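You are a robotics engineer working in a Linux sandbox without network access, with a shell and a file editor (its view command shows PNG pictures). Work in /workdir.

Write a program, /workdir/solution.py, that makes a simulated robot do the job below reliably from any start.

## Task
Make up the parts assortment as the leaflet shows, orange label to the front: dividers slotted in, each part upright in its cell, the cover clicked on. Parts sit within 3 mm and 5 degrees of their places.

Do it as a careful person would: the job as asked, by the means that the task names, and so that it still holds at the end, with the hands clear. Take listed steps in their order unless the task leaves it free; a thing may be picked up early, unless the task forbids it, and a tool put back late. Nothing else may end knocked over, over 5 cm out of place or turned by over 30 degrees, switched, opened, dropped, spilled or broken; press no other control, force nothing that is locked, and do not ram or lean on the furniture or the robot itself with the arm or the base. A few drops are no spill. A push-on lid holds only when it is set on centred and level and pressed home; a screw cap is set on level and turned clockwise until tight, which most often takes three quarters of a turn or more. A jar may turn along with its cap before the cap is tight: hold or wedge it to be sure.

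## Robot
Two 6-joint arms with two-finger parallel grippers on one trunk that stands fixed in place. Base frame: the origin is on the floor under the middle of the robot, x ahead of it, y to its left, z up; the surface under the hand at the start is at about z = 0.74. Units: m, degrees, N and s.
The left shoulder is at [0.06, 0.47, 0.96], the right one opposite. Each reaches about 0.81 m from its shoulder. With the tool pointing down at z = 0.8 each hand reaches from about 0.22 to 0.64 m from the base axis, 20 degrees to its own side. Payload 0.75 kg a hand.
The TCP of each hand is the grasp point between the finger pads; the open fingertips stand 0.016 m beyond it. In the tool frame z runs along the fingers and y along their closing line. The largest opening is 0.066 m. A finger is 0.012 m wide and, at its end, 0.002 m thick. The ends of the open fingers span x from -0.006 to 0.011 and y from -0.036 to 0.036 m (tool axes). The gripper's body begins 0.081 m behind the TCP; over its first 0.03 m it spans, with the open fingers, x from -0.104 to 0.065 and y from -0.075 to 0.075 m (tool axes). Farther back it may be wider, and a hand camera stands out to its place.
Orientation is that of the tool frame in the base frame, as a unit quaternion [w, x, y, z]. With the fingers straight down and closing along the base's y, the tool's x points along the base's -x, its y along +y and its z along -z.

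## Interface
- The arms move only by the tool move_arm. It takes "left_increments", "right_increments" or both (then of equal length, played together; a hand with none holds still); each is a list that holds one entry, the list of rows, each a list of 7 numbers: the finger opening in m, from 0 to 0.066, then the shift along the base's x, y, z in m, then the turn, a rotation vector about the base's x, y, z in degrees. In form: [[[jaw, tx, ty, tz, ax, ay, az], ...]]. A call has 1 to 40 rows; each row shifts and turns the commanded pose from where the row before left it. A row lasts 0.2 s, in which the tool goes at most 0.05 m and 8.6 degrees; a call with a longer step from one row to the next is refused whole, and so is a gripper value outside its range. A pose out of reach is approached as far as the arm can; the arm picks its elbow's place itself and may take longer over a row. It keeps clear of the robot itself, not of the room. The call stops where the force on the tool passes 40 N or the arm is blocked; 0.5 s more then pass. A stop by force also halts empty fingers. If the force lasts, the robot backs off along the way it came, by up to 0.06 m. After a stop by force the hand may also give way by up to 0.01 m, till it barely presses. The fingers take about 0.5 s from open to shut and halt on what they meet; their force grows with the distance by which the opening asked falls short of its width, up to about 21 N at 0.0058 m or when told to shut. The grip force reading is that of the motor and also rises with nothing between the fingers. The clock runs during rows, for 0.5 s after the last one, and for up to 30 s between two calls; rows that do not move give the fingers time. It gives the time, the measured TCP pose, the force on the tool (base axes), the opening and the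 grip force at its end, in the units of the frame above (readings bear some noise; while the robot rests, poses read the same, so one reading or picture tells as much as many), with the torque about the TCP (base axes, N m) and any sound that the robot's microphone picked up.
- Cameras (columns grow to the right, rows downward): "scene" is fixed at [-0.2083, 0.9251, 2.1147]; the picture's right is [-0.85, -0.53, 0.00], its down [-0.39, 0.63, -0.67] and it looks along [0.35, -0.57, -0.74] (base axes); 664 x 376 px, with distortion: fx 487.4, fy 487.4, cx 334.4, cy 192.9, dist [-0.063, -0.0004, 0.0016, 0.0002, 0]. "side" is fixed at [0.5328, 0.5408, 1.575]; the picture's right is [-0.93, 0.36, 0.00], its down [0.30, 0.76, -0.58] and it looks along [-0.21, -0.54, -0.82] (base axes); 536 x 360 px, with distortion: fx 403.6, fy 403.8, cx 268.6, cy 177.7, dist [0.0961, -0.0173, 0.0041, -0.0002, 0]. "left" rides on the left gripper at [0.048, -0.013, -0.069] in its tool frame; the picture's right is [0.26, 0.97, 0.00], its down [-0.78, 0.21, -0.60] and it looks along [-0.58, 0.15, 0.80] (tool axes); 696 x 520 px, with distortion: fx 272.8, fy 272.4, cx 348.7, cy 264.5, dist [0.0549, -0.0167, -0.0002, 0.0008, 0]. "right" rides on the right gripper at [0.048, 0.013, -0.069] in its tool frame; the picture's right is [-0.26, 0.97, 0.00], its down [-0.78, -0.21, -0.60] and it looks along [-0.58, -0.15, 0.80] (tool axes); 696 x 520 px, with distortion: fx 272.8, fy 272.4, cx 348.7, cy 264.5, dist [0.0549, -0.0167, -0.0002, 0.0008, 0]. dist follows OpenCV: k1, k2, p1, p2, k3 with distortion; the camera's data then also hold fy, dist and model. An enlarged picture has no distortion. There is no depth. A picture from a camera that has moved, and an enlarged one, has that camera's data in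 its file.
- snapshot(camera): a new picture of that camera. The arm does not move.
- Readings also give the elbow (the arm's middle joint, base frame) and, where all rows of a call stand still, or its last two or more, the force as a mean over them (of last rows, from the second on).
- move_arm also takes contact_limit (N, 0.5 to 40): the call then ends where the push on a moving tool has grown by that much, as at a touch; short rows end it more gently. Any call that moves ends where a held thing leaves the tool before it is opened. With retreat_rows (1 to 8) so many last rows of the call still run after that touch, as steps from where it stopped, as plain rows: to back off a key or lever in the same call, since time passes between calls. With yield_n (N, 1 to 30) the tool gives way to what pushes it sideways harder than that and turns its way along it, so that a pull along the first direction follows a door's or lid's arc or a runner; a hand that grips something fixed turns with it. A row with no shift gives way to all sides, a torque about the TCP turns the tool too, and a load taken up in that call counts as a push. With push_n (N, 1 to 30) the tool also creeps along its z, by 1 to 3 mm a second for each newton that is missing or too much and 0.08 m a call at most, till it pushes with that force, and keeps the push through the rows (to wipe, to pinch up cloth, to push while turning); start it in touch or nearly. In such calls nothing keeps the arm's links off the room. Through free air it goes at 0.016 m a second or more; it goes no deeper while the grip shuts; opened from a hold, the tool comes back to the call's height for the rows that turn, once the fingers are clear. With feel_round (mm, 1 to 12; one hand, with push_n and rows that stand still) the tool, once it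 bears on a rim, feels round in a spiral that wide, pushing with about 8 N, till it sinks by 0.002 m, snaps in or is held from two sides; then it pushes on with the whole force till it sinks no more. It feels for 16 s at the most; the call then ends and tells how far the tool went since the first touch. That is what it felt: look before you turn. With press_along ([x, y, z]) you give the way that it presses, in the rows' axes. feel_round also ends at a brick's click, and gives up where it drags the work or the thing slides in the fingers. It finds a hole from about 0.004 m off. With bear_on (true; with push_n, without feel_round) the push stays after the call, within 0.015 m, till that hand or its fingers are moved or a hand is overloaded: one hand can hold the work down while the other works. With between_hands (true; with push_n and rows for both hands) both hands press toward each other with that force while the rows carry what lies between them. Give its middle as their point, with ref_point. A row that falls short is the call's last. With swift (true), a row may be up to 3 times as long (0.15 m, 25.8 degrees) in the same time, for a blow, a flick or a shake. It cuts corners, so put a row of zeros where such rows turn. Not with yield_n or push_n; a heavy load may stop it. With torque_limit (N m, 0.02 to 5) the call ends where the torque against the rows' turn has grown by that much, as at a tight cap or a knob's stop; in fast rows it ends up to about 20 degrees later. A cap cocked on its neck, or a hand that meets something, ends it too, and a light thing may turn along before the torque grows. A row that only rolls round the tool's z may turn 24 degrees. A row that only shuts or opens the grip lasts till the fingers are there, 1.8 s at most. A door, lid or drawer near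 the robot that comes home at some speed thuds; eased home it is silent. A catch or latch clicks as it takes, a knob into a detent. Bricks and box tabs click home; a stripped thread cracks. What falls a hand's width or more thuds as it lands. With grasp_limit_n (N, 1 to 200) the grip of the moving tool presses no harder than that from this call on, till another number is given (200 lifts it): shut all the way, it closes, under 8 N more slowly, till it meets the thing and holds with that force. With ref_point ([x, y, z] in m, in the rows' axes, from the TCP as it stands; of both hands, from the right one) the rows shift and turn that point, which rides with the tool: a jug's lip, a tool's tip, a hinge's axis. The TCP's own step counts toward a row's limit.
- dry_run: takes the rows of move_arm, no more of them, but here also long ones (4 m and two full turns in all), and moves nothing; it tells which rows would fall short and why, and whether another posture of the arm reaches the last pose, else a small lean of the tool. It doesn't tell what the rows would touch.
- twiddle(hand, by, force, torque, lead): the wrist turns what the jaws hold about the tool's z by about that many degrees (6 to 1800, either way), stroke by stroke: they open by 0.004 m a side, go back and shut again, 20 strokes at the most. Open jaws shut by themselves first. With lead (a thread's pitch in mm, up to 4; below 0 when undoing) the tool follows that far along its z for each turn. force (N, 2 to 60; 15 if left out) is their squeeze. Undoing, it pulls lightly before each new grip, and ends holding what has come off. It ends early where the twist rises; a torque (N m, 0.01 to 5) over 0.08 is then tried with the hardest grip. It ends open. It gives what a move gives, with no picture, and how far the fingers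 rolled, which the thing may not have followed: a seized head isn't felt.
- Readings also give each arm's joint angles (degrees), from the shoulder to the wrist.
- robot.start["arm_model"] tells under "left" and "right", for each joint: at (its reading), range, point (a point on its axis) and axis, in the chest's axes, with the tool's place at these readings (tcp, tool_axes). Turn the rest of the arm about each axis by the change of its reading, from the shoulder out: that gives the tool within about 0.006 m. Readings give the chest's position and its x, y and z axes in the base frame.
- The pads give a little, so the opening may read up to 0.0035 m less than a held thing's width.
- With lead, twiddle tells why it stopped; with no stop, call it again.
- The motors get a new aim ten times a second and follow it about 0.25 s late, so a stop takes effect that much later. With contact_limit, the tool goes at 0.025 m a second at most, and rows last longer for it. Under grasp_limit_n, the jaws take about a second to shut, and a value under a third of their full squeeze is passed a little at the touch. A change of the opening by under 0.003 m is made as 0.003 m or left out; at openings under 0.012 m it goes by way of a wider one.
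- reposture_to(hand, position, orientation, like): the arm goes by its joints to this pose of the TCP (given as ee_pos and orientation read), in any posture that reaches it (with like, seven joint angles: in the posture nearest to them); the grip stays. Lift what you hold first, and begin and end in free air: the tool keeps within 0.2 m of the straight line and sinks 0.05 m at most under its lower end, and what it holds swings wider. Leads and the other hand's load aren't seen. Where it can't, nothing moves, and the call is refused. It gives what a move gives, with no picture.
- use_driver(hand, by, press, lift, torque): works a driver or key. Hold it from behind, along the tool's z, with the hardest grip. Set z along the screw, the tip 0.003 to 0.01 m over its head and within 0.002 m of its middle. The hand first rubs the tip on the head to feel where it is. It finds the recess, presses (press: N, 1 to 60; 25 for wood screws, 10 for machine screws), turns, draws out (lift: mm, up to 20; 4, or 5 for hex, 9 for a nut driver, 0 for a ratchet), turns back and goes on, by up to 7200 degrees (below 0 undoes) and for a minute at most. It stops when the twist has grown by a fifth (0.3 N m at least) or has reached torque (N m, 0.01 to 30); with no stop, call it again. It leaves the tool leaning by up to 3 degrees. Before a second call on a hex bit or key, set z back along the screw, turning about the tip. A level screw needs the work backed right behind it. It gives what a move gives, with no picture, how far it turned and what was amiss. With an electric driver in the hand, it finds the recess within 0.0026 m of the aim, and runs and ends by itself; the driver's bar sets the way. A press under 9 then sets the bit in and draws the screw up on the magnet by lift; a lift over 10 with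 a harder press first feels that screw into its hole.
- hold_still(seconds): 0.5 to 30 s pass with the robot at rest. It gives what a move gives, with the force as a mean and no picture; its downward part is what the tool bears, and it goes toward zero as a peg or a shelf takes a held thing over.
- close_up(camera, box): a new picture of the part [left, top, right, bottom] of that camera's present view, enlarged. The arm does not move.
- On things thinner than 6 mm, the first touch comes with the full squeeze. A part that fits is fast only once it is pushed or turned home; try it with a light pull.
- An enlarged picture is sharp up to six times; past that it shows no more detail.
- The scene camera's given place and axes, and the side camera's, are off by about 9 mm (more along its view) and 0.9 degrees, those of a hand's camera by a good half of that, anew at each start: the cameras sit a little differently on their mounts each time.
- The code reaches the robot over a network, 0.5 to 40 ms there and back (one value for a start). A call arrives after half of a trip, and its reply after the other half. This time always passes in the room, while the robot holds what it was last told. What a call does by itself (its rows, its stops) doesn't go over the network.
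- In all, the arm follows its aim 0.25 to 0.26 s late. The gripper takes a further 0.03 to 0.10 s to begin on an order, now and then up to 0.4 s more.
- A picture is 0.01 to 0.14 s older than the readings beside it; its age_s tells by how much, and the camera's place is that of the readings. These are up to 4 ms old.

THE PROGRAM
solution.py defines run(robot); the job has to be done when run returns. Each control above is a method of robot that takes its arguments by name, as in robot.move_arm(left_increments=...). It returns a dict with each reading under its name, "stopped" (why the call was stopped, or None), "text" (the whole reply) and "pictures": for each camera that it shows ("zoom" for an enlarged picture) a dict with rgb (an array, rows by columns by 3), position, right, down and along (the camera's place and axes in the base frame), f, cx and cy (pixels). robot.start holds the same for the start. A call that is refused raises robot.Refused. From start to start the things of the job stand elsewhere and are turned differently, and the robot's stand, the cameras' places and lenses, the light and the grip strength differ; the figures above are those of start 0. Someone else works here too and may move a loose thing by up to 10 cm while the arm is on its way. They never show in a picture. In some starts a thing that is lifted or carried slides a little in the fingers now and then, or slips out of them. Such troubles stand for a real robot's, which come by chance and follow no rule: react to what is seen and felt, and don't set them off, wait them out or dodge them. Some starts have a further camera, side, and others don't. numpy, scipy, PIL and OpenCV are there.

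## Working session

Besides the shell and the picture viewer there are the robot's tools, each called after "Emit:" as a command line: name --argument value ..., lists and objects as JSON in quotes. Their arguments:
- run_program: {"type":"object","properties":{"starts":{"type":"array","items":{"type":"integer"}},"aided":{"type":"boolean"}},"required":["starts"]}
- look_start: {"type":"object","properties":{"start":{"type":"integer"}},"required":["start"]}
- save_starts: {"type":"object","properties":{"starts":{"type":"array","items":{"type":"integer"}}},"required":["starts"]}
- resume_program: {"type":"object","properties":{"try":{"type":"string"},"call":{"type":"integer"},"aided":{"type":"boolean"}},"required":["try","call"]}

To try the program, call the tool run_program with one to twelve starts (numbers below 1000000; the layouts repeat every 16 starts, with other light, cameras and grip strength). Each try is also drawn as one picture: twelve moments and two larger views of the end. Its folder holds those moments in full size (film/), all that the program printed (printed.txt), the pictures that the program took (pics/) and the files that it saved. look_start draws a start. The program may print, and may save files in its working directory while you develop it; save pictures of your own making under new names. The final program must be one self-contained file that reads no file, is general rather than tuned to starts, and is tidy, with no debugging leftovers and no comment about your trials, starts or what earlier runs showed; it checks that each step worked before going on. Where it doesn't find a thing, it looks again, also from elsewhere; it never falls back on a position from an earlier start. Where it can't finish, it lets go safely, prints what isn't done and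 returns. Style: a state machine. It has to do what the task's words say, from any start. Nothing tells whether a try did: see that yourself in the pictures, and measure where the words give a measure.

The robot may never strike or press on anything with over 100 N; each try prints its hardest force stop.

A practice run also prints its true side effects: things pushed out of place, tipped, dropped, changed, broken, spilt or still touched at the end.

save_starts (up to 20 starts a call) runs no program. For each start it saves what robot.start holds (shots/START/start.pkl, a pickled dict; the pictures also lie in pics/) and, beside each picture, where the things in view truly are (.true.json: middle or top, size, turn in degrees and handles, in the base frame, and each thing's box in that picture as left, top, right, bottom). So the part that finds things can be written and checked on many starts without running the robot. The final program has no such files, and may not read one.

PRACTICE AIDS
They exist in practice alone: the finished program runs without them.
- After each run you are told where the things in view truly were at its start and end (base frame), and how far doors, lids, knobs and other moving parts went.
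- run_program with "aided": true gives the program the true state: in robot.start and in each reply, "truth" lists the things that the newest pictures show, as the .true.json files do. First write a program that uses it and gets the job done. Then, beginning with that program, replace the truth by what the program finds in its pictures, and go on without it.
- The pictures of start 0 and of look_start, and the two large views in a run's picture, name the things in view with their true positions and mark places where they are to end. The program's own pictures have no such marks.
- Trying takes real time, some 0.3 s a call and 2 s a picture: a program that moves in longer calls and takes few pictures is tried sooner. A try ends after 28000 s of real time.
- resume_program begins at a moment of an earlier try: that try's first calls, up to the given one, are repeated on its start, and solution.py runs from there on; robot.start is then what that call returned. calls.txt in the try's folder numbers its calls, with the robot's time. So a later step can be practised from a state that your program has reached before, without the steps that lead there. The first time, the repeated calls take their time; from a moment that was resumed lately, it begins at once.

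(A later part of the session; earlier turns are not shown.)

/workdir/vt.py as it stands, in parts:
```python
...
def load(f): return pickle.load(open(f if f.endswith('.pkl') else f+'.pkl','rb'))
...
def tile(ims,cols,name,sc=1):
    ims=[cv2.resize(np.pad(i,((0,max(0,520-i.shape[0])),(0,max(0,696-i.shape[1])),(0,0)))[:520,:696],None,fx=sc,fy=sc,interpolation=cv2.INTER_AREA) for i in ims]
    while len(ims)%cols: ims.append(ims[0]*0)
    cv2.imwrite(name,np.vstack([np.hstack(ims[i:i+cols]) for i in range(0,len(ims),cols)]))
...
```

```bash
cd /workdir; cat src/30_vision.py
```

```text
# --------------------------------------------------------------------------------------------- vision

def opponent(rgb):
    """Log brightness and two log colour ratios: differences of these ignore exposure and colour cast."""
    mix = np.float32([[0.25, 0.25, 0.25], [0.7, 0, -0.7], [-0.5, 1, -0.5]])
    return np.log(np.asarray(rgb, np.float32) + 20) @ mix.T


def trace(bodies, eye, rays):
    """Depth, expected colour and body number (-1: the table) along rays from the eye."""
    depth = np.where(rays[:, 2] < -1e-3, (TABLE_Z - eye[2]) / np.minimum(rays[:, 2], -1e-3), 9.0)
    colour, owner = np.tile(np.float64(TABLE_BLUE), (len(rays), 1)), np.full(len(rays), -1)
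    for number, (shape, T) in enumerate(bodies):
        distance, face = shape.cast(apply(inverse(T), eye), rays @ T[:3, :3])
        hit = distance < np.where(owner < 0, np.inf, depth)
        light = 0.5 + 0.5 * np.clip(shape.normals[face[hit]] @ T[2, :3], 0, 1)
        depth[hit], owner[hit] = distance[hit], number
        colour[hit] = shape.colours[shape.solid[face[hit]]] * light[:, None]
    return depth, colour, owner


class View:
    """A picture without distortion and the pose of its camera (x right, y down, z along)."""

    def __init__(self, picture, camera=None):
        self.focal = np.array([picture["f"], picture.get("fy", picture["f"])], float)
        self.centre = np.array([picture["cx"], picture["cy"]], float)
        self.rgb, self.border = np.ascontiguousarray(picture["rgb"]), 4
        if picture.get("dist") is not None:
            K = np.array([[self.focal[0], 0, self.centre[0]], [0, self.focal[1], self.centre[1]], [0, 0, 1]])
            maps = cv2.initUndistortRectifyMap(K, np.array(picture["dist"], float), None, K, self.rgb.shape[1::-1], cv2.CV_32FC1)
            self.rgb = cv2.remap(self.rgb, *maps, cv2.INTER_LINEAR, borderMode=cv2.BORDER_REPLICATE)
            self.border = 16
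        axes = np.array([picture["right"], picture["down"], picture["along"]], float).T
        self.camera = pose(picture["position"], Rotation.from_matrix(axes).as_matrix()) if camera is None else camera
        self.size = np.array(self.rgb.shape[1::-1])
        self.tones = opponent(cv2.GaussianBlur(self.rgb.astype(np.float32), (0, 0), 0.8))

    @property
    def eye(self):
        return self.camera[:3, 3]

    def pixels(self, points):
        local = apply(inverse(self.camera), points)
        return local[..., :2] / np.maximum(local[..., 2:], 1e-4) * self.focal + self.centre

    def rays(self, pixels):
        flat = (np.asarray(pixels, float) - self.centre) / self.focal
        return unit(np.concatenate([flat, np.ones_like(flat[..., :1])], axis=-1) @ self.camera[:3, :3].T)

    def on_plane(self, pixels, z):
        rays = self.rays(pixels)
        return self.eye + rays * (z - self.eye[2]) / np.minimum(rays[..., 2:], -1e-3)

    def shows(self, pixels):
        return np.all((pixels >= self.border) & (pixels < self.size - self.border), axis=-1)

    def sample(self, pixels, image=None):
        """Interpolated values at an array (rows, columns, 2) of pixels."""
        image = self.tones if image is None else image
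        return cv2.remap(image, pixels.astype(np.float32), None, cv2.INTER_LINEAR, borderMode=cv2.BORDER_REPLICATE)


class Outline:
    """The edges of a shape that a view should show, with the colour step expected across each."""

    def __init__(self, view, shape, T, others, count):
        eye = apply(inverse(T), view.eye)
        scale = view.focal[0] / np.linalg.norm(eye - shape.middle)
        local, along = shape.edge_points(eye, 5 / scale)
        points = apply(T, local)
        pixels = view.pixels(points)
        index = np.flatnonzero(view.shows(pixels))
        index = index[np.linspace(0, len(index) - 1, min(len(index), 3 * count)).astype(int)]
        points, pixels = points[index], pixels[index]
        tangent = unit(view.pixels(points + 1e-4 * along[index] @ T[:3, :3].T) - pixels)
        normal = tangent[:, ::-1] * (1, -1)
        rays = view.rays(np.concatenate([pixels + 0.7 * normal, pixels - 0.7 * normal]))
        depth, colour, owner = (a.reshape(2, len(index), *a.shape[1:])
                                for a in trace([(shape, T)] + others, view.eye, rays))
        step = opponent(colour[0]) - opponent(colour[1])
        reach = np.linalg.norm(points - view.eye, axis=1)
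        front = np.where(depth[0] < depth[1], owner[0], owner[1])
        keep = np.flatnonzero((np.abs(depth - reach).min(axis=0) < 0.0006 + 3 / scale) & (front <= 0)
                              & (depth.min(axis=0) > reach - 0.0006 - 3 / scale)
                              & (np.linalg.norm(step, axis=1) > 0.12))
        self.view, self.T, self.index = view, T, index[keep]
        self.points, self.pixels, self.normal, self.step = points[keep], pixels[keep], normal[keep], unit(step[keep])

    def jacobian(self):
        """Pixels that each point moves across its edge for a unit twist of the shape."""
        axes = self.view.camera[:3, :3]
        local = (self.points - self.view.eye) @ axes
        gain = self.normal * self.view.focal / local[:, 2:]
        push = np.c_[gain, -np.sum(gain * local[:, :2], axis=1) / local[:, 2]] @ axes.T
        return np.c_[push, np.cross(self.points - self.T[:3, 3], push)]

    def candidates(self, reach):
        """Offsets and strengths of the best matching edges within reach pixels of each point."""
        offsets = np.arange(-reach - 2, reach + 3)
        line = self.pixels[:, None] + offsets[:, None] * self.normal[:, None]
        aside = 1.5 * (self.normal[:, ::-1] * (1, -1))[:, None]
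        profile = sum(self.view.sample(line + k * aside) for k in (-1, 0, 1)) / 3
        slope = (profile[:, 2:] - profile[:, :-2]) / 2
        match = np.einsum("ijk,ik->ij", slope, self.step)
        left, middle, right = match[:, :-2], match[:, 1:-1], match[:, 2:]
        likeness = middle / (np.linalg.norm(slope[:, 1:-1], axis=2) + 1e-6)
        strength = np.tanh((middle / 0.03) ** 2) * np.clip(2 * likeness, 0, 1) * (middle > left) * (middle >= right)
        place = offsets[2:-2] + np.clip(0.5 * (left - right) / np.minimum(left - 2 * middle + right, -1e-9), -1, 1)
        best = np.argsort(-strength * (1 + 0.2 * np.tanh(middle / 0.1)), axis=1)[:, :2 + reach // 12]
        return np.take_along_axis(place, best, 1), np.take_along_axis(strength, best, 1)

    def best_shifts(self, reach, most):
        """The shifts in the picture, within reach pixels, at which the outline as a whole matches best."""
        stride = max(2.0, reach / 22)
        smooth = cv2.GaussianBlur(self.view.tones, (0, 0), 0.8 * stride)
        slopes = np.dstack([np.gradient(smooth, axis=1), np.gradient(smooth, axis=0)]) * stride
        steps = np.arange(-reach, reach + 1e-6, stride)
        shifts = np.stack(np.meshgrid(steps, steps), axis=-1)
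        few = slice(None, None, max(1, len(self.pixels) // 150))
        where = np.rint(self.pixels[few, None] + shifts.reshape(-1, 2)).astype(int)
        inside = self.view.shows(where)
        where *= inside[..., None]
        wanted = (self.normal[few, :, None] * self.step[few, None]).reshape(-1, 6).astype(np.float32)
        match = np.einsum("ijk,ik->ij", slopes[where[..., 1], where[..., 0]], wanted)
        score = (np.tanh(match / 0.08) * inside).mean(axis=0).reshape(shifts.shape[:2])
        peaks = score == ndimage.maximum_filter(score, 5)
        order = np.argsort(-score[peaks])[:most]
        return shifts[peaks][order][score[peaks][order] >= 0.6 * score.max()]


class Fit:
    """The pose of a shape that best explains the edges in views taken from one place.

    The guess may be wrong by a twist of covariance `spread`. `score` is the share of the expected edges
    that were found, `weight` the inverse covariance of the measured pose.
    """

    def __init__(self, views, shape, guess, spread, others=(), enough=0.85):
        self.views, self.shape, self.guess, self.others = views, shape, guess, list(others)
        self.root = np.linalg.cholesky(spread + 1e-10 * np.eye(6))
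        self.random = np.random.default_rng(0)
        self.T, self.score, self.weight, self.points = guess, 0.0, np.zeros((6, 6)), 0
        starts = self.starts(spread)
        for start, reach in starts + [(None, 22), (None, 14)] * bool(starts):
            T, score, weight, points = self.refine(self.T if start is None else start, reach)
            if score > self.score:
                self.T, self.score, self.weight, self.points = T, score, weight, points
            if score > enough:
                break

    def starts(self, spread):
        """Poses to refine, with how many pixels their edges may be off: the guess, shifted to its best matches."""
        outline = Outline(self.views[0], self.shape, self.guess, self.others, 200)
        if len(outline.points) < 15:
            return []
        view, middle, J = outline.view, outline.points.mean(axis=0), outline.jacobian()
        motion = np.c_[np.eye(3), -np.cross(np.eye(3), middle - self.guess[:3, 3])]
        gain = (view.pixels(middle + 1e-4 * np.eye(3)) - view.pixels(middle)).T / 1e-4 @ motion
        scatter = gain @ spread @ gain.T
        far = min(2.5 * np.sqrt(np.linalg.eigvalsh(scatter)[-1]), 0.45 * view.size[1])
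        follow = spread @ gain.T @ np.linalg.inv(scatter + np.eye(2))
        rest = spread if far < 12 else spread - follow @ gain @ spread
        reach = int(np.clip(3.5 * np.sqrt(np.sum(J @ rest * J) / len(J)), 10, 48))
        if far < 12:
            return [(self.guess, reach)]
        starts = []
        for shift in outline.best_shifts(far, 3):
            T = self.guess
            for _ in range(3):
                seen = view.pixels(apply(T @ inverse(self.guess), middle)) - view.pixels(middle)
                T = moved(T, follow @ (shift - seen))
            starts.append((T, reach))
        return starts

    def refine(self, T, reach):
        for stage in [r for r in (reach, reach * 2 // 3, reach // 3) if r > 7] + [7, 4]:
            outlines = [Outline(view, self.shape, T, self.others, 200 if stage > 7 else 500) for view in self.views]
            outlines = [outline for outline in outlines if len(outline.points)]
            if sum(len(outline.points) for outline in outlines) < 15:
                return T, 0.0, None, 0
            jacobian = np.concatenate([outline.jacobian() for outline in outlines])
            place, strength = map(np.concatenate, zip(*(outline.candidates(stage) for outline in outlines)))
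            twist, found = self.align(T, jacobian, place, strength, stage)
            T = moved(T, twist)
        return T, found.mean(), min(1.0, 60 / len(found)) * (jacobian.T * found) @ jacobian, len(found)

    def align(self, T, jacobian, place, strength, reach):
        """The twist that puts most points on a candidate edge, annealed from many random beginnings."""
        J, tries = jacobian @ self.root, 1 if reach <= 4 else 2 * reach
        so_far = np.linalg.solve(self.root, twist_between(self.guess, T))
        scatter = np.linalg.inv(J.T @ J / len(J) / (0.25 * reach) ** 2 + np.eye(6))
        u = self.random.standard_normal((tries, 6)) @ np.linalg.cholesky(scatter).T
        u[0] = 0
        finest = max(0.8, reach / 20)
        products = (J[:, :, None] * J[:, None]).reshape(-1, 36)
        for width in np.geomspace(0.3 * reach, finest, 8):
            miss = (place - (u @ J.T)[..., None]).astype(np.float32)
            pull = strength * np.exp(-0.5 * (miss / np.float32(width)) ** 2)
            pull *= strength.max(axis=1)[:, None] / (pull.sum(axis=2, keepdims=True) + 0.1)
            trust = min(1.0, 60 / len(J)) / max(width / 2, 1.0) ** 2
            normal = trust * (pull.sum(axis=2) @ products).reshape(-1, 6, 6) + np.eye(6)
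            u = u + np.linalg.solve(normal, (trust * (pull * miss).sum(axis=2) @ J - u - so_far)[..., None])[..., 0]
        found = (strength * np.exp(-0.5 * ((place - (u @ J.T)[..., None]) / (2 * finest)) ** 2)).max(axis=2)
        best = np.argmax(found.mean(axis=1) - 0.004 * np.sum((u + so_far) ** 2, axis=1))
        return self.root @ u[best], found[best]
```

```bash
cd /workdir; cat src/40_arm.py src/50_hand.py
```

```text
# ------------------------------------------------------------------------------------------------ arm

UPPER_ARM, FOREARM, HAND = np.array([0.06, 0.0, 0.3]), 0.3, 0.2
JOINT_AXES = (2, 1, 1, 0, 1, 0)
JOINT_LOW, JOINT_HIGH = np.array([-120, -60, 28, -110, 22, -165]), np.array([120, 66, 165, 110, 118, 165])
TOOL_ON_WRIST = pose((HAND, 0, 0), turn(1, 90))
OPEN = 0.066


def tool_axes(yaw, pitch):
    """Fingers down, leaning by pitch so that they point towards the direction yaw."""
    return turn(2, yaw) @ turn(1, 180 - pitch)


class Chain:
    """The kinematics of one arm: waist, shoulder, elbow, forearm roll, wrist pitch and wrist roll."""

    def __init__(self, shoulder):
        self.shoulder = np.array(shoulder, float)

    def frames(self, joints):
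        links = (self.shoulder, (0, 0, 0), UPPER_ARM, (FOREARM, 0, 0), (0, 0, 0), (0, 0, 0))
        frames = [np.eye(4)]
        for link, axis, angle in zip(links, JOINT_AXES, joints - (0, 0, 90, 0, 0, 0)):
            frames.append(frames[-1] @ pose(link, turn(axis, angle)))
        return frames[1:]

    def forward(self, joints):
        return self.frames(joints)[-1] @ TOOL_ON_WRIST

    def solve(self, tool):
        """The joints for a tool pose, with the elbow up; a pose too far away gives a straight elbow."""
        hand = tool @ inverse(TOOL_ON_WRIST)
        x, y, z = hand[:3, 3] - self.shoulder
        upper, kink = np.linalg.norm(UPPER_ARM), np.arctan2(UPPER_ARM[0], UPPER_ARM[2])
        bend = np.arccos(np.clip((x * x + y * y + z * z - upper ** 2 - FOREARM ** 2) / (2 * upper * FOREARM), -1, 1))
        lean = np.arctan2(np.hypot(x, y), z) - np.arctan2(FOREARM * np.sin(bend), upper + FOREARM * np.cos(bend))
        waist, shoulder, elbow = np.degrees([np.arctan2(y, x), lean - kink, bend + kink])
        M = (turn(2, waist) @ turn(1, shoulder + elbow - 90)).T @ hand[:3, :3]
        wrist = np.arctan2(M[1, 0], -M[2, 0]), np.arccos(np.clip(M[0, 0], -1, 1)), np.arctan2(M[0, 1], M[0, 2])
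        return np.r_[waist, shoulder, elbow, np.degrees(wrist)]

    def margin(self, tool):
        """Degrees by which the joints stay within their comfortable ranges."""
        joints = self.solve(tool)
        return min((joints - JOINT_LOW).min(), (JOINT_HIGH - joints).min())


class Drive:
    """Moves one arm's joints to wanted readings, making up for their sag and friction."""

    def __init__(self, robot, side):
        self.robot, self.side, self.reply = robot, side, robot.start
        self.chain = Chain((0.06, 0.47 if side == "left" else -0.47, 0.96))
        self.sag = np.array([0.0, -1.1, -0.45, 0.0, -0.2, 0.0])
        self.play = np.array([0.27, 0.75, 0.4, 0.2, 0.2, 0.2])
        self.way, self.jaw = np.zeros(6), OPEN
        self.reply = robot.reposture_to(hand=side, position=self.read("ee_pos"), orientation=self.read("orientation"),
                                        like=self.read("joint angles"))
        self.command = self.tool_reading(robot.start)

    def read(self, name):
        return self.reply[f"{self.side}_{name}"]

    def tool_reading(self, reply):
        w, x, y, z = reply[self.side + "_orientation"]
        return pose(reply[self.side + "_ee_pos"], Rotation.from_quat([x, y, z, w]).as_matrix())

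    @property
    def joints(self):
        return self.chain.solve(self.tool_reading(self.reply))

    def send(self, commands, **options):
        """Plays commanded poses as rows. Returns why they were cut short, or None."""
        rows = []
        for command in commands:
            step = twist_between(self.command, command)
            step[3:] = np.degrees(step[3:])
            count = int(max(np.linalg.norm(step[:3]) / 0.048, np.linalg.norm(step[3:]) / 8.4)) + 1
            rows += [[float(self.jaw), *(step / count).tolist()]] * count
            self.command = command
        for first in range(0, len(rows), 40):
            self.reply = self.robot.move_arm(**{self.side + "_increments": [rows[first:first + 40]]}, **options)
            stopped = self.reply["stopped"] or ("out of reach" if "out of reach" in self.reply["text"] else None)
            if stopped:
                self.command = self.tool_reading(self.reply)
                return stopped
        return None

    def follow(self, path, free=True, **options):
        """Leads the joints through a path. In free air the lag that is left teaches sag and play."""
        start = self.joints
        last, aim, active, commands = start.copy(), self.chain.solve(self.command), np.zeros(6, bool), []
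        for joints in path:
            moving = np.abs(joints - last) > (0.04, 0.04, 0.06, 0.15, 0.15, 0.12)
            self.way[moving], last[moving] = np.sign(joints - last)[moving], joints[moving]
            active |= moving
            aim = np.where(active, joints + self.sag + self.way * self.play, aim)
            commands.append(self.chain.forward(aim))
        if free:
            commands += [commands[-1]] * 2 + [self.chain.forward(aim - 0.8 * active * self.way * self.play * (1, 1, 1, 0, 0, 0))]
        stopped = self.send(commands, **options)
        if free and not stopped:
            miss = np.clip(path[-1] - self.joints, -1.5, 1.5) * active
            self.sag += 0.45 * miss
            self.play[:3] += 0.06 * (miss * self.way)[:3]
        return stopped

    def set_jaw(self, opening, rows=2, **options):
        self.jaw = float(np.clip(opening, 0.0, OPEN))
        return self.send([self.command] * rows, **options)


# ----------------------------------------------------------------------------------------------- hand

ERRORS = 15  # six joint offsets, the shift of the arm's foot and the twist of the camera on its mount


def spread(shift=0.0, tilt=0.0, slide=0.0, spin=0.0):
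    """Covariance of a twist: shift (m) and tilt (degrees) on all axes, more slide and spin on the table."""
    flat, about_z = np.hypot(shift, slide), np.hypot(tilt, spin)
    return np.diag(np.r_[flat, flat, shift, np.radians([tilt, tilt, about_z])] ** 2)


class Hand(Drive):
    """An arm with its gripper and camera, in true poses: the readings corrected by the calibrated errors."""

    def __init__(self, robot, side):
        super().__init__(robot, side)
        self.lens = robot.start["pictures"][side]
        self.drawn_mount = inverse(self.tool_reading(robot.start)) @ View(self.lens).camera
        self.errors = np.zeros(ERRORS)

    @property
    def mount(self):
        return moved(self.drawn_mount, self.errors[9:])

    def tool_at(self, joints):
        return shifted(self.chain.forward(joints + np.degrees(self.errors[:6])), self.errors[6:9])

    def joints_for(self, tool):
        return self.chain.solve(shifted(tool, -self.errors[6:9])) - np.degrees(self.errors[:6])

    @property
    def tool(self):
        return self.tool_at(self.joints)

    @property
    def width(self):
        return self.read("grip_width")

    def error_twists(self, joints, origin):
        """How each of the errors displaces a thing that the camera sees at origin."""
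        frames, tool = self.chain.frames(joints + np.degrees(self.errors[:6])), self.tool_at(joints)
        axes = np.array([F[:3, k] for F, k in zip(frames, JOINT_AXES)] + list(tool[:3, :3].T))
        pivots = np.array([F[:3, 3] + self.errors[6:9] for F in frames] + [(tool @ self.mount)[:3, 3]] * 3)
        turns = np.c_[np.cross(axes, origin - pivots), axes].T
        return np.c_[turns[:, :6], np.eye(6, 3), np.eye(6, 3) @ tool[:3, :3], turns[:, 6:]]

    def line(self, *goals, step=0.02, **options):
        """Moves along straight lines through the goals."""
        path, start = [], self.tool
        for goal in goals:
            twist = twist_between(start, goal)
            count = int(max(np.linalg.norm(twist[:3]) / step, np.linalg.norm(twist[3:]) / (5 * step))) + 1
            path += [self.joints_for(moved(start, twist * k / count)) for k in range(1, count + 1)]
            start = goal
        return self.follow(path, **options)

    def travel(self, goal, height):
        """Rises to the height, swings over by the joints and sinks to the goal."""
        start = self.tool
        above = [lifted(T, max(0.0, height - T[2, 3])) for T in (start, goal)]
        first, last = (self.chain.solve(T) for T in above)
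        count = int(np.max(np.abs(last - first) / (3.5, 3.5, 5, 7, 7, 7))) + 1
        swing = [self.chain.forward(first + (last - first) * k / count) for k in range(1, count)]
        swing = [lifted(T, max(0.0, height - T[2, 3])) for T in swing]
        return self.line(above[0], *swing, above[1], goal, step=0.036)

    def facing(self, target, distance, yaw, pitch, above=15):
        """The tool pose that shows the target at this distance, so many degrees above the picture's middle."""
        camera = pose(rotation=tool_axes(yaw, pitch)) @ self.mount
        ray = camera[:3, :3] @ turn(0, above) @ UP
        return pose(np.asarray(target) - distance * ray - camera[:3, 3], tool_axes(yaw, pitch))

    def picture(self, points=None):
        """A new view, enlarged round the points if they are given."""
        if points is None:
            picture = self.robot.snapshot(camera=self.side)["pictures"][self.side]
        else:
            picture = self.robot.close_up(camera=self.side, box=self.box_round(points))["pictures"]["zoom"]
        view = View(picture)
        view.joints = self.chain.solve(view.camera @ inverse(self.drawn_mount))
        return self.placed(view)

    def placed(self, view):
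        """Gives a view its camera's true pose and the fingers that hide part of it."""
        tool = self.tool_at(view.joints)
        view.camera, view.fingers = tool @ self.mount, (finger_shape(self.width), tool)
        return view

    def box_round(self, points):
        local = apply(inverse(self.tool @ self.mount), points)
        flat = local[:, :2] / np.maximum(local[:, 2:], 0.01)
        square = np.minimum(np.sum(flat ** 2, axis=1, keepdims=True), 2.0)
        flat *= 1 + self.lens["dist"][0] * square + self.lens["dist"][1] * square ** 2
        size = np.array(self.lens["rgb"].shape[1::-1])
        pixels = np.clip(flat * self.lens["f"] + (self.lens["cx"], self.lens["cy"]), 0, size)
        span = size * np.clip(np.max(np.ptp(pixels, axis=0) / size) * 1.1, 1 / 6, 1)
        corner = np.clip((pixels.min(axis=0) + pixels.max(axis=0) - span) / 2, 0, size - span)
        return [int(value) for value in (*corner, *(corner + span))]


class Calibration:
    """Joint offsets and camera mounts of both hands, from sightings of the resting case and of the fingers.

    The unknowns are the errors of each hand, then x, y and yaw of each place that the case has had.
    """
    PRIOR = np.r_[np.radians([0.8, 0.8, 0.8, 2.8, 2.8, 2.8]), 0.008, 0.008, 0.003, [0.004] * 3, np.radians([0.45] * 3)]
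    LOOSE = spread(shift=0.0004, tilt=0.1)

    def __init__(self, hands):
        self.hands, self.places, self.sightings = hands, [], []
        self.covariance = np.diag(np.tile(self.PRIOR, len(hands)) ** 2)

    def jacobian(self, hand, view, place, origin):
        J, first = np.zeros((6, len(self.covariance))), ERRORS * self.hands.index(hand)
        J[:, first:first + ERRORS] = hand.error_twists(view.joints, origin)
        if place is None:
            J[:, first:first + 9] = 0
        else:
            J[(0, 1, 5), ERRORS * len(self.hands) + 3 * place + np.arange(3)] = -1
        return J

    def expected(self, hand, view, place):
        return hand.tool_at(view.joints) if place is None else self.places[place]

    def new_place(self, T):
        """Notes roughly where the case stands from now on."""
        self.places.append(standing(T[0, 3], T[1, 3], yaw_of(T)))
        self.covariance = block_diag(self.covariance, np.diag([0.01, 0.01, 0.06]) ** 2)

    def measure(self, hand, views, place):
        """Fits the case at one of its places, or the fingers for None."""
        views = [hand.placed(view) for view in views]
        guess = self.expected(hand, views[0], place)
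        J = self.jacobian(hand, views[0], place, guess[:3, 3])
        shape, others = (views[0].fingers[0], []) if place is None else (CASE, [views[0].fingers])
        fit = Fit(views, shape, guess, 1.5 * J @ self.covariance @ J.T + self.LOOSE, others)
        return dict(hand=hand, views=views, place=place, score=fit.score, seen=inverse(views[0].camera) @ fit.T,
                    weight=np.linalg.solve(np.eye(6) + fit.weight @ self.LOOSE, fit.weight))

    def add(self, hand, views, place, least):
        sighting = self.measure(hand, views, place)
        if sighting["score"] >= least:
            self.sightings.append(sighting)
            self.solve()
        return sighting["score"] >= least

    def revise(self):
        """Measures all sightings again with what is known by now."""
        again = [self.measure(old["hand"], old["views"], old["place"]) for old in self.sightings]
        self.sightings = [max(pair, key=lambda sighting: sighting["score"]) for pair in zip(again, self.sightings)]
        self.solve()

    def solve(self):
        count = ERRORS * len(self.hands)
        prior = 1 / np.r_[np.tile(self.PRIOR, len(self.hands)), np.ones(3 * len(self.places))] ** 2
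        for tolerance in (1e6, 1e4, 100, 20, 12, 12):
            errors = np.r_[np.concatenate([hand.errors for hand in self.hands]), np.zeros(3 * len(self.places))]
            normal, pull = np.diag(prior), -prior * errors
            for s in self.sightings:
                hand, view = s["hand"], s["views"][0]
                seen = hand.tool_at(view.joints) @ hand.mount @ s["seen"]
                miss = twist_between(seen, self.expected(hand, view, s["place"]))
                J = self.jacobian(hand, view, s["place"], seen[:3, 3])
                weight = s["weight"] / (1 + miss @ s["weight"] @ miss / tolerance)
                normal, pull = normal + J.T @ weight @ J, pull + J.T @ weight @ miss
            self.covariance = np.linalg.inv(normal)
            step = self.covariance @ pull
            for hand, change in zip(self.hands, step[:count].reshape(-1, ERRORS)):
                hand.errors += change
            self.places = [moved(T, np.r_[x, y, 0, 0, 0, a]) for T, (x, y, a) in zip(self.places, step[count:].reshape(-1, 3))]
```

```bash
cd /workdir; cat dev2.py vt.py solution.py; cat runs/015_start3/log.txt | cut -c1-200 | head -70
```

```text
import sys; sys.path.insert(0,'/workdir')
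from main import *
import pickle
np.set_printoptions(precision=4,suppress=True,linewidth=160)
_log=open('log.txt','a')
def L(*a): print(*a,file=_log,flush=True)
from dev import camR,CAM,box_at,proj
def aim(h,target,dist,yaw,pitch,up=0):
    R=tool_axes(yaw,pitch); C=R@camR(h); ray=C@[0,-np.sin(np.radians(up)),np.cos(np.radians(up))]
    return pose(np.array(target)-dist*ray-R@CAM[h],R)
def things(r): return r['truth'] if isinstance(r['truth'],list) else r['truth']['things']
def goq(D,T,via=None):
    path=[]; q0=D.joints
    for X in ([*via,T] if via else [T]):
        q1=D.chain.solve(X); n=int(np.abs(q1-q0).max()/5)+1; path+=[q0+(q1-q0)*k/n for k in range(1,n+1)]; q0=q1
    s=D.follow(path)
    if s: L('STOP',s)
def keep(D,name,pic,extra=None):
    d=dict(pic); d['read']={k:v for k,v in D.reply.items() if k not in('pictures','text','arm_model','truth')}; d['extra']=extra; d['way']=D.way.copy(); d['side']=D.side
    pickle.dump(d,open(name+'.pkl','wb')); return d
def snap(D,name):
    r=D.robot.snapshot(camera=D.side); return keep(D,name,r['pictures'][D.side],r.get('truth'))
def zoom(D,box,name):
    r=D.robot.close_up(camera=D.side,box=[int(b) for b in box]); return keep(D,name,r['pictures']['zoom'],r.get('truth'))
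HOME={'left':pose((0.25,0.35,1.0),tool_axes(-20,0)),'right':pose((0.25,-0.35,1.0),tool_axes(20,0))}
K=np.array([1e3,1e3,1e3,57.3,57.3,57.3])
def tpose(t): return standing(*t['centre'][:2],t['yaw'],t['foot_top_z'][0])
def savev(v,name,**k):
    pickle.dump(dict(rgb=v.rgb,f=v.focal[0],fy=v.focal[1],cx=v.centre[0],cy=v.centre[1],position=v.camera[:3,3],right=v.camera[:3,0],down=v.camera[:3,1],along=v.camera[:3,2],tool=v.fingers[1],**k),open(name+'.pkl','wb'))
def quick_cal(robot,tr):
    hs=[Hand(robot,h) for h in ('left','right')]; C=Calibration(hs); T0=tpose(tr['grey assortment case']); C.new_place(T0); c=T0[:3,3]+[0,0,.012]
    for H in hs: H.travel(HOME[H.side],0.98)
    for H in hs:
        rad=np.degrees(np.arctan2(*(c-H.chain.shoulder)[1::-1]))
        for k,(dist,dy) in enumerate(((0.3,0),(0.25,-60),(0.18,-30),(0.2,30),(0.27,60),(0.17,0))):
            for p in range(0,50,3):
                T=H.facing(c,dist,rad+dy,p)
                if H.chain.margin(T)>3: break
            else: continue
            H.travel(T,0.85)
            v=H.picture()
            if k==0: L('fingers',C.add(H,[H.picture(apply(H.tool,[[0,.05,.016],[0,-.05,.016]]))],None,0.4))
            ok=C.add(H,[v],0,0.5); L(H.side,k,p,ok,C.sightings[-1]['score'])
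        H.travel(HOME[H.side],0.95)
    C.revise(); L(C.places[0][:2,3],yaw_of(C.places[0]),T0[:2,3],yaw_of(T0))
    for H in hs: L(np.degrees(H.errors[:6]).round(2),(H.errors[6:9]*1e3).round(1),(H.errors[9:]*K).round(1))
    return hs,C,C.places[0]@inverse(T0)
from main import *
import pickle,time,glob,sys
np.set_printoptions(precision=3,suppress=True,linewidth=170)
def load(f): return pickle.load(open(f if f.endswith('.pkl') else f+'.pkl','rb'))
def spread_of(view,T,cam_deg=3,cam_mm=6,xy_mm=0,yaw=0,tilt=0):
    B=np.zeros((6,12)); lever=T[:3,3]-view.eye
    for k in range(3):
        e=np.eye(3)[k]; B[:,k]=np.r_[np.cross(e,lever),e]*np.radians(cam_deg); B[k,3+k]=cam_mm/1000
    B[0,6]=B[1,7]=xy_mm/1000; B[5,8]=np.radians(yaw); B[3,9]=B[4,10]=np.radians(tilt)
    return B@B.T
def draw(view,shape,T,others=(),img=None,col=None):
    o=Outline(view,shape,T,list(others),1500); im=view.rgb[:,:,::-1].copy() if img is None else img
    if len(o.points)==0: return im
    pl,st=o.candidates(4); ok=(st*np.exp(-.5*(pl/1.5)**2)).max(1)
    for p,k in zip(o.pixels,ok): cv2.circle(im,(int(round(p[0]*16)),int(round(p[1]*16))),12,col or ((0,255,0) if k>0.5 else (0,0,255)),-1,cv2.LINE_AA,4)
    return im
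def tile(ims,cols,name,sc=1):
    ims=[cv2.resize(np.pad(i,((0,max(0,520-i.shape[0])),(0,max(0,696-i.shape[1])),(0,0)))[:520,:696],None,fx=sc,fy=sc,interpolation=cv2.INTER_AREA) for i in ims]
    while len(ims)%cols: ims.append(ims[0]*0)
    cv2.imwrite(name,np.vstack([np.hstack(ims[i:i+cols]) for i in range(0,len(ims),cols)]))
def calibrate(builder,P,free,groups,iters=8,reach0=8,prior=3.0,verbose=True,count=600):
    """groups: list of dict(views,T,spread,others). Jointly refines poses and the parameters in free. view.arg is passed to builder."""
    P=dict(P); P0=dict(P)
    for it in range(iters):
        cache={}
        def get(arg):
            if arg not in cache:
                B=(lambda Q:builder(Q)) if arg is None else (lambda Q:builder(Q,arg)); S=Shape(B(P)); dV=[]
                for k in free:
                    Q=dict(P); Q[k]+=0.01; dV.append((np.concatenate([c for c,_ in B(Q)])/1000-S.points)/0.01)
                cache[arg]=S,np.array(dV)
            return cache[arg]
        n=len(free); H=np.zeros((n+6*len(groups),)*2); b=np.zeros(len(H)); sc=[]
        H[:n,:n]+=np.eye(n)/prior**2; b[:n]+=np.array([P0[k]-P[k] for k in free])/prior**2
        reach=max(4,int(reach0*(1-it/iters*1.3)))
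        for gi,g in enumerate(groups):
            sl=np.r_[np.arange(n),n+6*gi+np.arange(6)]; tot=[np.zeros(1)]
            W=np.linalg.inv(g['spread']+1e-12*np.eye(6)); H[np.ix_(sl[n:],sl[n:])]+=W; g.setdefault('T0',g['T']); b[sl[n:]]+=W@twist_between(g['T'],g['T0'])
            for v in g['views']:
                S,dV=get(getattr(v,'arg',None))
                o=Outline(v,S,g['T'],g.get('others',[])+getattr(v,'others',[]),count)
                if len(o.points)<5: continue
                e,sh=S.sampled; e,sh=e[o.index],sh[o.index]
                Jp=o.jacobian(); dP=(dV[:,e[:,0]]*(1-sh)[:,None]+dV[:,e[:,1]]*sh[:,None])@g['T'][:3,:3].T
                J=np.c_[np.einsum('kij,ij->ik',dP,Jp[:,:3]),Jp]
                r=int(reach*max(1,v.focal[0]/600)); pl,st=o.candidates(r); w=st*np.exp(-.5*(pl/(0.35*r))**2); k=w.argmax(1); i=np.arange(len(k)); w=w[i,k]; d=pl[i,k]
                H[np.ix_(sl,sl)]+=0.2*(J.T*w)@J; b[sl]+=0.2*J.T@(w*d); tot.append(w)
            sc.append(np.concatenate(tot).mean())
        x=np.linalg.solve(H,b)
        for k,dx in zip(free,x): P[k]+=dx
        for gi,g in enumerate(groups): g['T']=moved(g['T'],x[n+6*gi:n+6*gi+6])
    sd=np.sqrt(np.diag(np.linalg.inv(H)))
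    if verbose: print(' '.join(f'{k}={P[k]:.2f}({s:.2f})' for k,s in zip(free,sd))); print('scores',np.round(np.percentile(sc,[0,25,50,75,100]),2))
    return P
def views_of(prefix):
    fs=sorted(glob.glob(prefix+'_z*.pkl')); vs=[View(load(f)) for f in fs]
    for v in vs: v.camera=vs[0].camera
    return vs
import sys; sys.path.insert(0,'/workdir')
from dev2 import *
def run(robot):
    tr={}
    for t in things(robot.start): tr.setdefault(t['name'],t)
    hs,C,G=quick_cal(robot,tr)
    for H in hs:
        for name,t in tr.items():
            if 'divider' in name and 'stand' not in name or 'case' in name: continue
            T=G@tpose(t); c=T[:3,3]+[0,0,t['size'][2]/2]; big=t['size'][0]>0.05
            if (c[1]>-0.02)!=(H.side=='left'): continue
            rad=np.degrees(np.arctan2(*(c-H.chain.shoulder)[1::-1])); r=0.11 if big else 0.034
            for k,(dist,dy,p0,ab) in enumerate(((0.15,0,0,25),(0.16,-70,0,18),(0.16,70,0,18),(0.17,20,30,10))+(((0.15,-110,0,18),(0.15,110,0,18)) if big else ())):
                for p in range(p0,50,3):
                    X=H.facing(c,dist*(1.45 if big else 1),rad+dy,p,ab)
                    if H.chain.margin(X)>2 and X[2,3]>(0.85 if 'cover' in name else 0.815): break
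                else: continue
                H.travel(X,0.86); pts=c+block(-r,r,-r,r,-r,r)*(0.6 if big else 0.7)
                savev(H.picture(pts),f"{name.split()[-1]}_{name.split()[0]}_{k}",T=T)
                if big:
                    for j,d in enumerate((-1,1)): savev(H.picture(apply(T,block(-.04,.04,-.04,.04,0,.024)+[d*.045,0,0])),f"{name.split()[-1]}_{name.split()[0]}_{k}z{j}",T=T)
        H.travel(HOME[H.side],0.95)
fingers True
left 0 3 True 0.900836360509495
left 1 6 True 0.920226875161174
left 2 3 True 0.9001977105954888
left 3 6 True 0.8711236640144372
left 4 15 True 0.9187142924166336
left 5 6 True 0.8532636897020518
fingers True
right 0 0 True 0.9234028015304775
right 1 0 True 0.9024801000624197
right 2 0 True 0.9374508782845606
right 3 0 True 0.8886089941062236
right 4 0 True 0.9157274020264526
right 5 0 True 0.8550319845932711
[ 0.4194 -0.039 ] -94.98151994757757 [ 0.421 -0.034] -95.0
[ 0.28 -0.1  -0.02 -1.9   1.08  2.16] [4.2 0.3 1.1] [-0.1  0.7 -2.3 -0.2  0.1 -0. ]
[ 0.42  0.17  0.21 -3.14  0.31  1.19] [-4.2 -0.3  0.9] [-6.9 -3.5  1.7  0.4  0.1  0.5]
```

```bash
cd /workdir; ls runs/015_start3/*.pkl | xargs -n1 basename | tr '\n' ' '; echo; ls runs/015_start11/*.pkl | xargs -n1 basename | tr '\n' ' '; echo; python3 - <<'E'
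import json
t=json.load(open('shots/3/pics/000_scene.true.json'))
t=t if isinstance(t,list) else t['things']
for x in t: print({k:v for k,v in x.items() if k!='box'})
E
```

```text
capacitor_pink_0.pkl capacitor_pink_1.pkl capacitor_pink_2.pkl capacitor_pink_3.pkl capacitor_silver_0.pkl capacitor_silver_1.pkl capacitor_silver_2.pkl choke_copper_0.pkl choke_copper_1.pkl choke_copper_2.pkl cover_clear_0.pkl cover_clear_0z0.pkl cover_clear_0z1.pkl cover_clear_1.pkl cover_clear_1z0.pkl cover_clear_1z1.pkl cover_clear_2.pkl cover_clear_2z0.pkl cover_clear_2z1.pkl cover_clear_3.pkl cover_clear_3z0.pkl cover_clear_3z1.pkl cover_clear_4.pkl cover_clear_4z0.pkl cover_clear_4z1.pkl cover_clear_5.pkl cover_clear_5z0.pkl cover_clear_5z1.pkl knob_fluted_0.pkl lamp_green_0.pkl lamp_green_1.pkl lamp_green_2.pkl rheostat_cream_0.pkl rheostat_cream_1.pkl rheostat_cream_2.pkl sink_gold_0.pkl sink_gold_1.pkl sink_gold_2.pkl spool_red_0.pkl spool_red_3.pkl stand_divider_0.pkl stand_divider_0z0.pkl stand_divider_0z1.pkl stand_divider_1.pkl stand_divider_1z0.pkl stand_divider_1z1.pkl stand_divider_2.pkl stand_divider_2z0.pkl stand_divider_2z1.pkl stand_divider_4.pkl stand_divider_4z0.pkl stand_divider_4z1.pkl stand_divider_5.pkl stand_divider_5z0.pkl stand_divider_5z1.pkl transformer_yellow_0.pkl transformer_yellow_1.pkl transformer_yellow_2.pkl 
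capacitor_pink_0.pkl capacitor_pink_1.pkl capacitor_pink_2.pkl capacitor_silver_0.pkl capacitor_silver_1.pkl capacitor_silver_2.pkl choke_copper_0.pkl choke_copper_1.pkl choke_copper_2.pkl cover_clear_0.pkl cover_clear_0z0.pkl cover_clear_0z1.pkl cover_clear_1.pkl cover_clear_1z0.pkl cover_clear_1z1.pkl cover_clear_2.pkl cover_clear_2z0.pkl cover_clear_2z1.pkl cover_clear_3.pkl cover_clear_3z0.pkl cover_clear_3z1.pkl cover_clear_5.pkl cover_clear_5z0.pkl cover_clear_5z1.pkl knob_fluted_0.pkl knob_fluted_3.pkl lamp_green_0.pkl lamp_green_1.pkl lamp_green_2.pkl lamp_green_3.pkl rheostat_cream_0.pkl rheostat_cream_3.pkl sink_gold_0.pkl sink_gold_1.pkl sink_gold_2.pkl spool_red_0.pkl spool_red_1.pkl spool_red_2.pkl stand_divider_0.pkl stand_divider_0z0.pkl stand_divider_0z1.pkl stand_divider_1.pkl stand_divider_1z0.pkl stand_divider_1z1.pkl stand_divider_2.pkl stand_divider_2z0.pkl stand_divider_2z1.pkl stand_divider_3.pkl stand_divider_3z0.pkl stand_divider_3z1.pkl stand_divider_4.pkl stand_divider_4z0.pkl stand_divider_4z1.pkl stand_divider_5.pkl stand_divider_5z0.pkl stand_divider_5z1.pkl transformer_yellow_0.pkl transformer_yellow_1.pkl transformer_yellow_2.pkl 
{'name': 'grey assortment case', 'centre': [0.421, -0.034, 0.752], 'size': [0.177, 0.165, 0.024], 'yaw': -95.0, 'tilt': 0, 'foot_top_z': [0.74, 0.764]}
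{'name': 'long white divider', 'centre': [0.29, -0.276, 0.754], 'size': [0.161, 0.003, 0.02], 'yaw': -76.0, 'tilt': 0, 'foot_top_z': [0.744, 0.764]}
{'name': 'long white divider', 'centre': [0.322, -0.268, 0.754], 'size': [0.161, 0.003, 0.02], 'yaw': -76.0, 'tilt': 0, 'foot_top_z': [0.744, 0.764]}
{'name': 'short orange divider', 'centre': [0.354, -0.26, 0.754], 'size': [0.149, 0.003, 0.02], 'yaw': -76.0, 'tilt': 0, 'foot_top_z': [0.744, 0.764]}
{'name': 'short orange divider', 'centre': [0.386, -0.252, 0.754], 'size': [0.149, 0.003, 0.02], 'yaw': -76.0, 'tilt': 0, 'foot_top_z': [0.744, 0.764]}
{'name': 'silver capacitor', 'centre': [0.381, 0.392, 0.763], 'size': [0.035, 0.035, 0.047], 'yaw': 3.0, 'tilt': 0, 'foot_top_z': [0.74, 0.787]}
{'name': 'red wire spool', 'centre': [0.578, -0.032, 0.758], 'size': [0.038, 0.038, 0.036], 'yaw': -172.0, 'tilt': 0, 'foot_top_z': [0.74, 0.776]}
{'name': 'yellow transformer', 'centre': [0.488, 0.132, 0.759], 'size': [0.041, 0.036, 0.037], 'yaw': 91.0, 'tilt': 0, 'foot_top_z': [0.74, 0.777]}
{'name': 'green pilot lamp', 'centre': [0.328, 0.25, 0.761], 'size': [0.034, 0.034, 0.043], 'yaw': 145.0, 'tilt': 0, 'foot_top_z': [0.74, 0.783]}
{'name': 'copper choke', 'centre': [0.513, 0.205, 0.758], 'size': [0.035, 0.035, 0.036], 'yaw': 143.0, 'tilt': 0, 'foot_top_z': [0.74, 0.776]}
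{'name': 'pink capacitor', 'centre': [0.596, 0.298, 0.761], 'size': [0.033, 0.033, 0.042], 'yaw': 21.0, 'tilt': 0, 'foot_top_z': [0.74, 0.782]}
{'name': 'gold heat sink', 'centre': [0.243, 0.169, 0.757], 'size': [0.036, 0.036, 0.035], 'yaw': -65.0, 'tilt': 0, 'foot_top_z': [0.74, 0.775]}
{'name': 'cream rheostat', 'centre': [0.349, 0.131, 0.763], 'size': [0.038, 0.038, 0.046], 'yaw': -31.0, 'tilt': 0, 'foot_top_z': [0.74, 0.786]}
{'name': 'fluted black knob', 'centre': [0.588, 0.101, 0.757], 'size': [0.04, 0.04, 0.034], 'yaw': -110.0, 'tilt': 0, 'foot_top_z': [0.74, 0.774]}
{'name': 'clear cover', 'centre': [0.531, -0.252, 0.775], 'size': [0.175, 0.163, 0.071], 'yaw': -96.0, 'tilt': 0, 'foot_top_z': [0.74, 0.811]}
{'name': 'divider stand', 'centre': [0.338, -0.264, 0.745], 'size': [0.09, 0.124, 0.011], 'yaw': -76.0, 'tilt': 0, 'foot_top_z': [0.74, 0.751]}
```

```bash
cd /workdir; cat > t13.py <<'E'
from vt import *
import sys
names=sys.argv[2:]
ims=[]
for n in names:
    for s in (3,11):
        for f in sorted(glob.glob(f'runs/015_start{s}/{n}_?.pkl'))[:4]:
            ims.append(load(f)['rgb'][:,:,::-1].copy())
tile(ims,4,sys.argv[1],0.6)
E
python3 t13.py my/p1.png capacitor_silver spool_red; ls runs/007_start10/leaf* runs/011_start10/leaf* 2>/dev/null
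```

```text
runs/007_start10/leaf.pkl
runs/007_start10/leaf.png
runs/011_start10/leaf.pkl
runs/011_start10/leaf.png
runs/011_start10/leaf0.pkl
runs/011_start10/leaf0.png
runs/011_start10/leaf1.pkl
runs/011_start10/leaf1.png
runs/011_start10/leaf2.pkl
runs/011_start10/leaf2.png
runs/011_start10/leaf3.pkl
runs/011_start10/leaf3.png
```

View /workdir/my/p1.png

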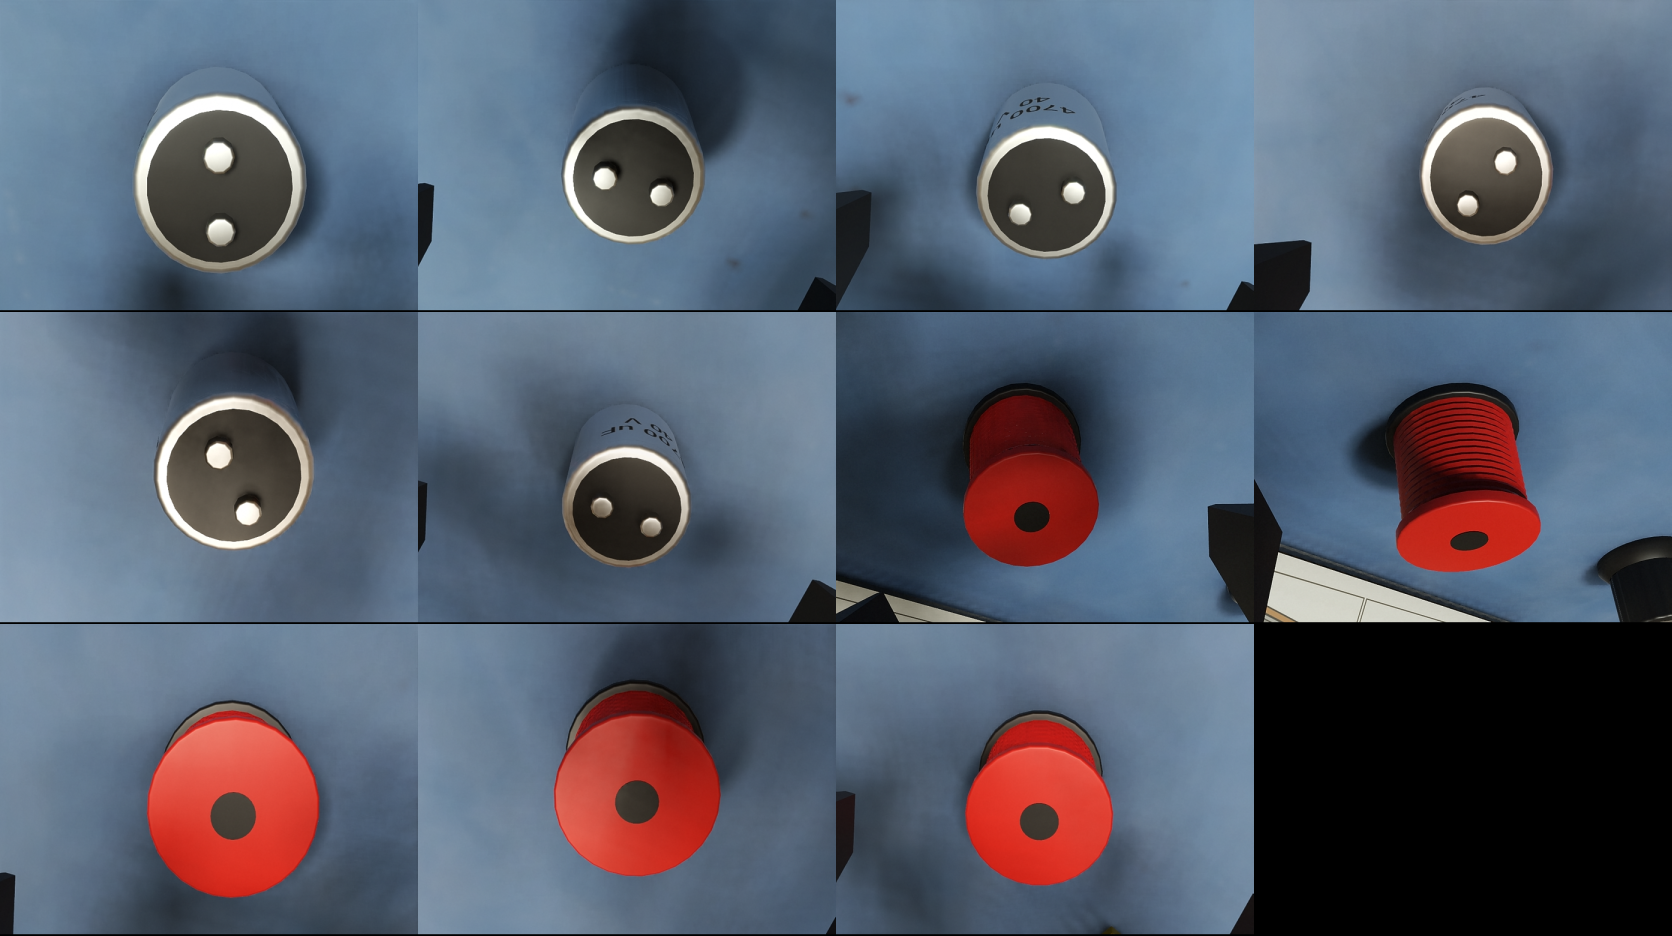

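View /workdir/runs/011_start10/leaf.png

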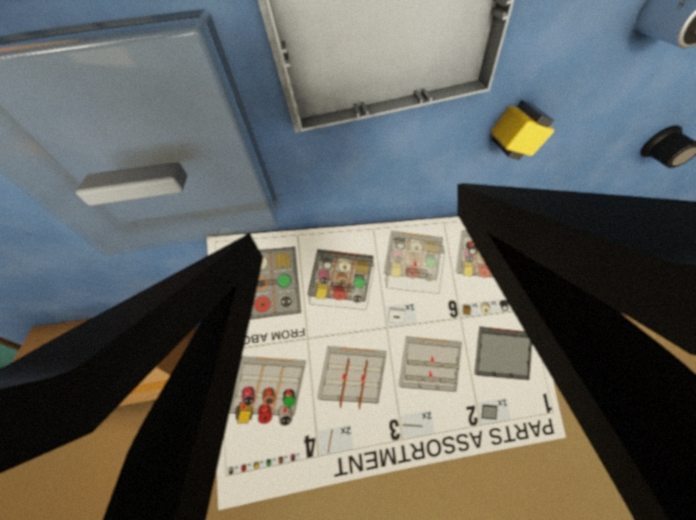

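```bash
cd /workdir; python3 - <<'E'
import cv2,numpy as np
ims=[cv2.rotate(cv2.imread(f'runs/011_start10/leaf{k}.png'),cv2.ROTATE_180) for k in range(4)]
print([i.shape for i in ims])
ims=[cv2.resize(i,(696,520)) for i in ims]
cv2.imwrite('my/p2.png',np.vstack([np.hstack(ims[:2]),np.hstack(ims[2:])]))
E
python3 t13.py my/p3.png transformer_yellow lamp_green; python3 t13.py my/p4.png choke_copper capacitor_pink;  python3 t13.py my/p5.png sink_gold rheostat_cream knob_fluted
```

```text
[(517, 696, 3), (517, 696, 3), (517, 696, 3), (517, 696, 3)]
```

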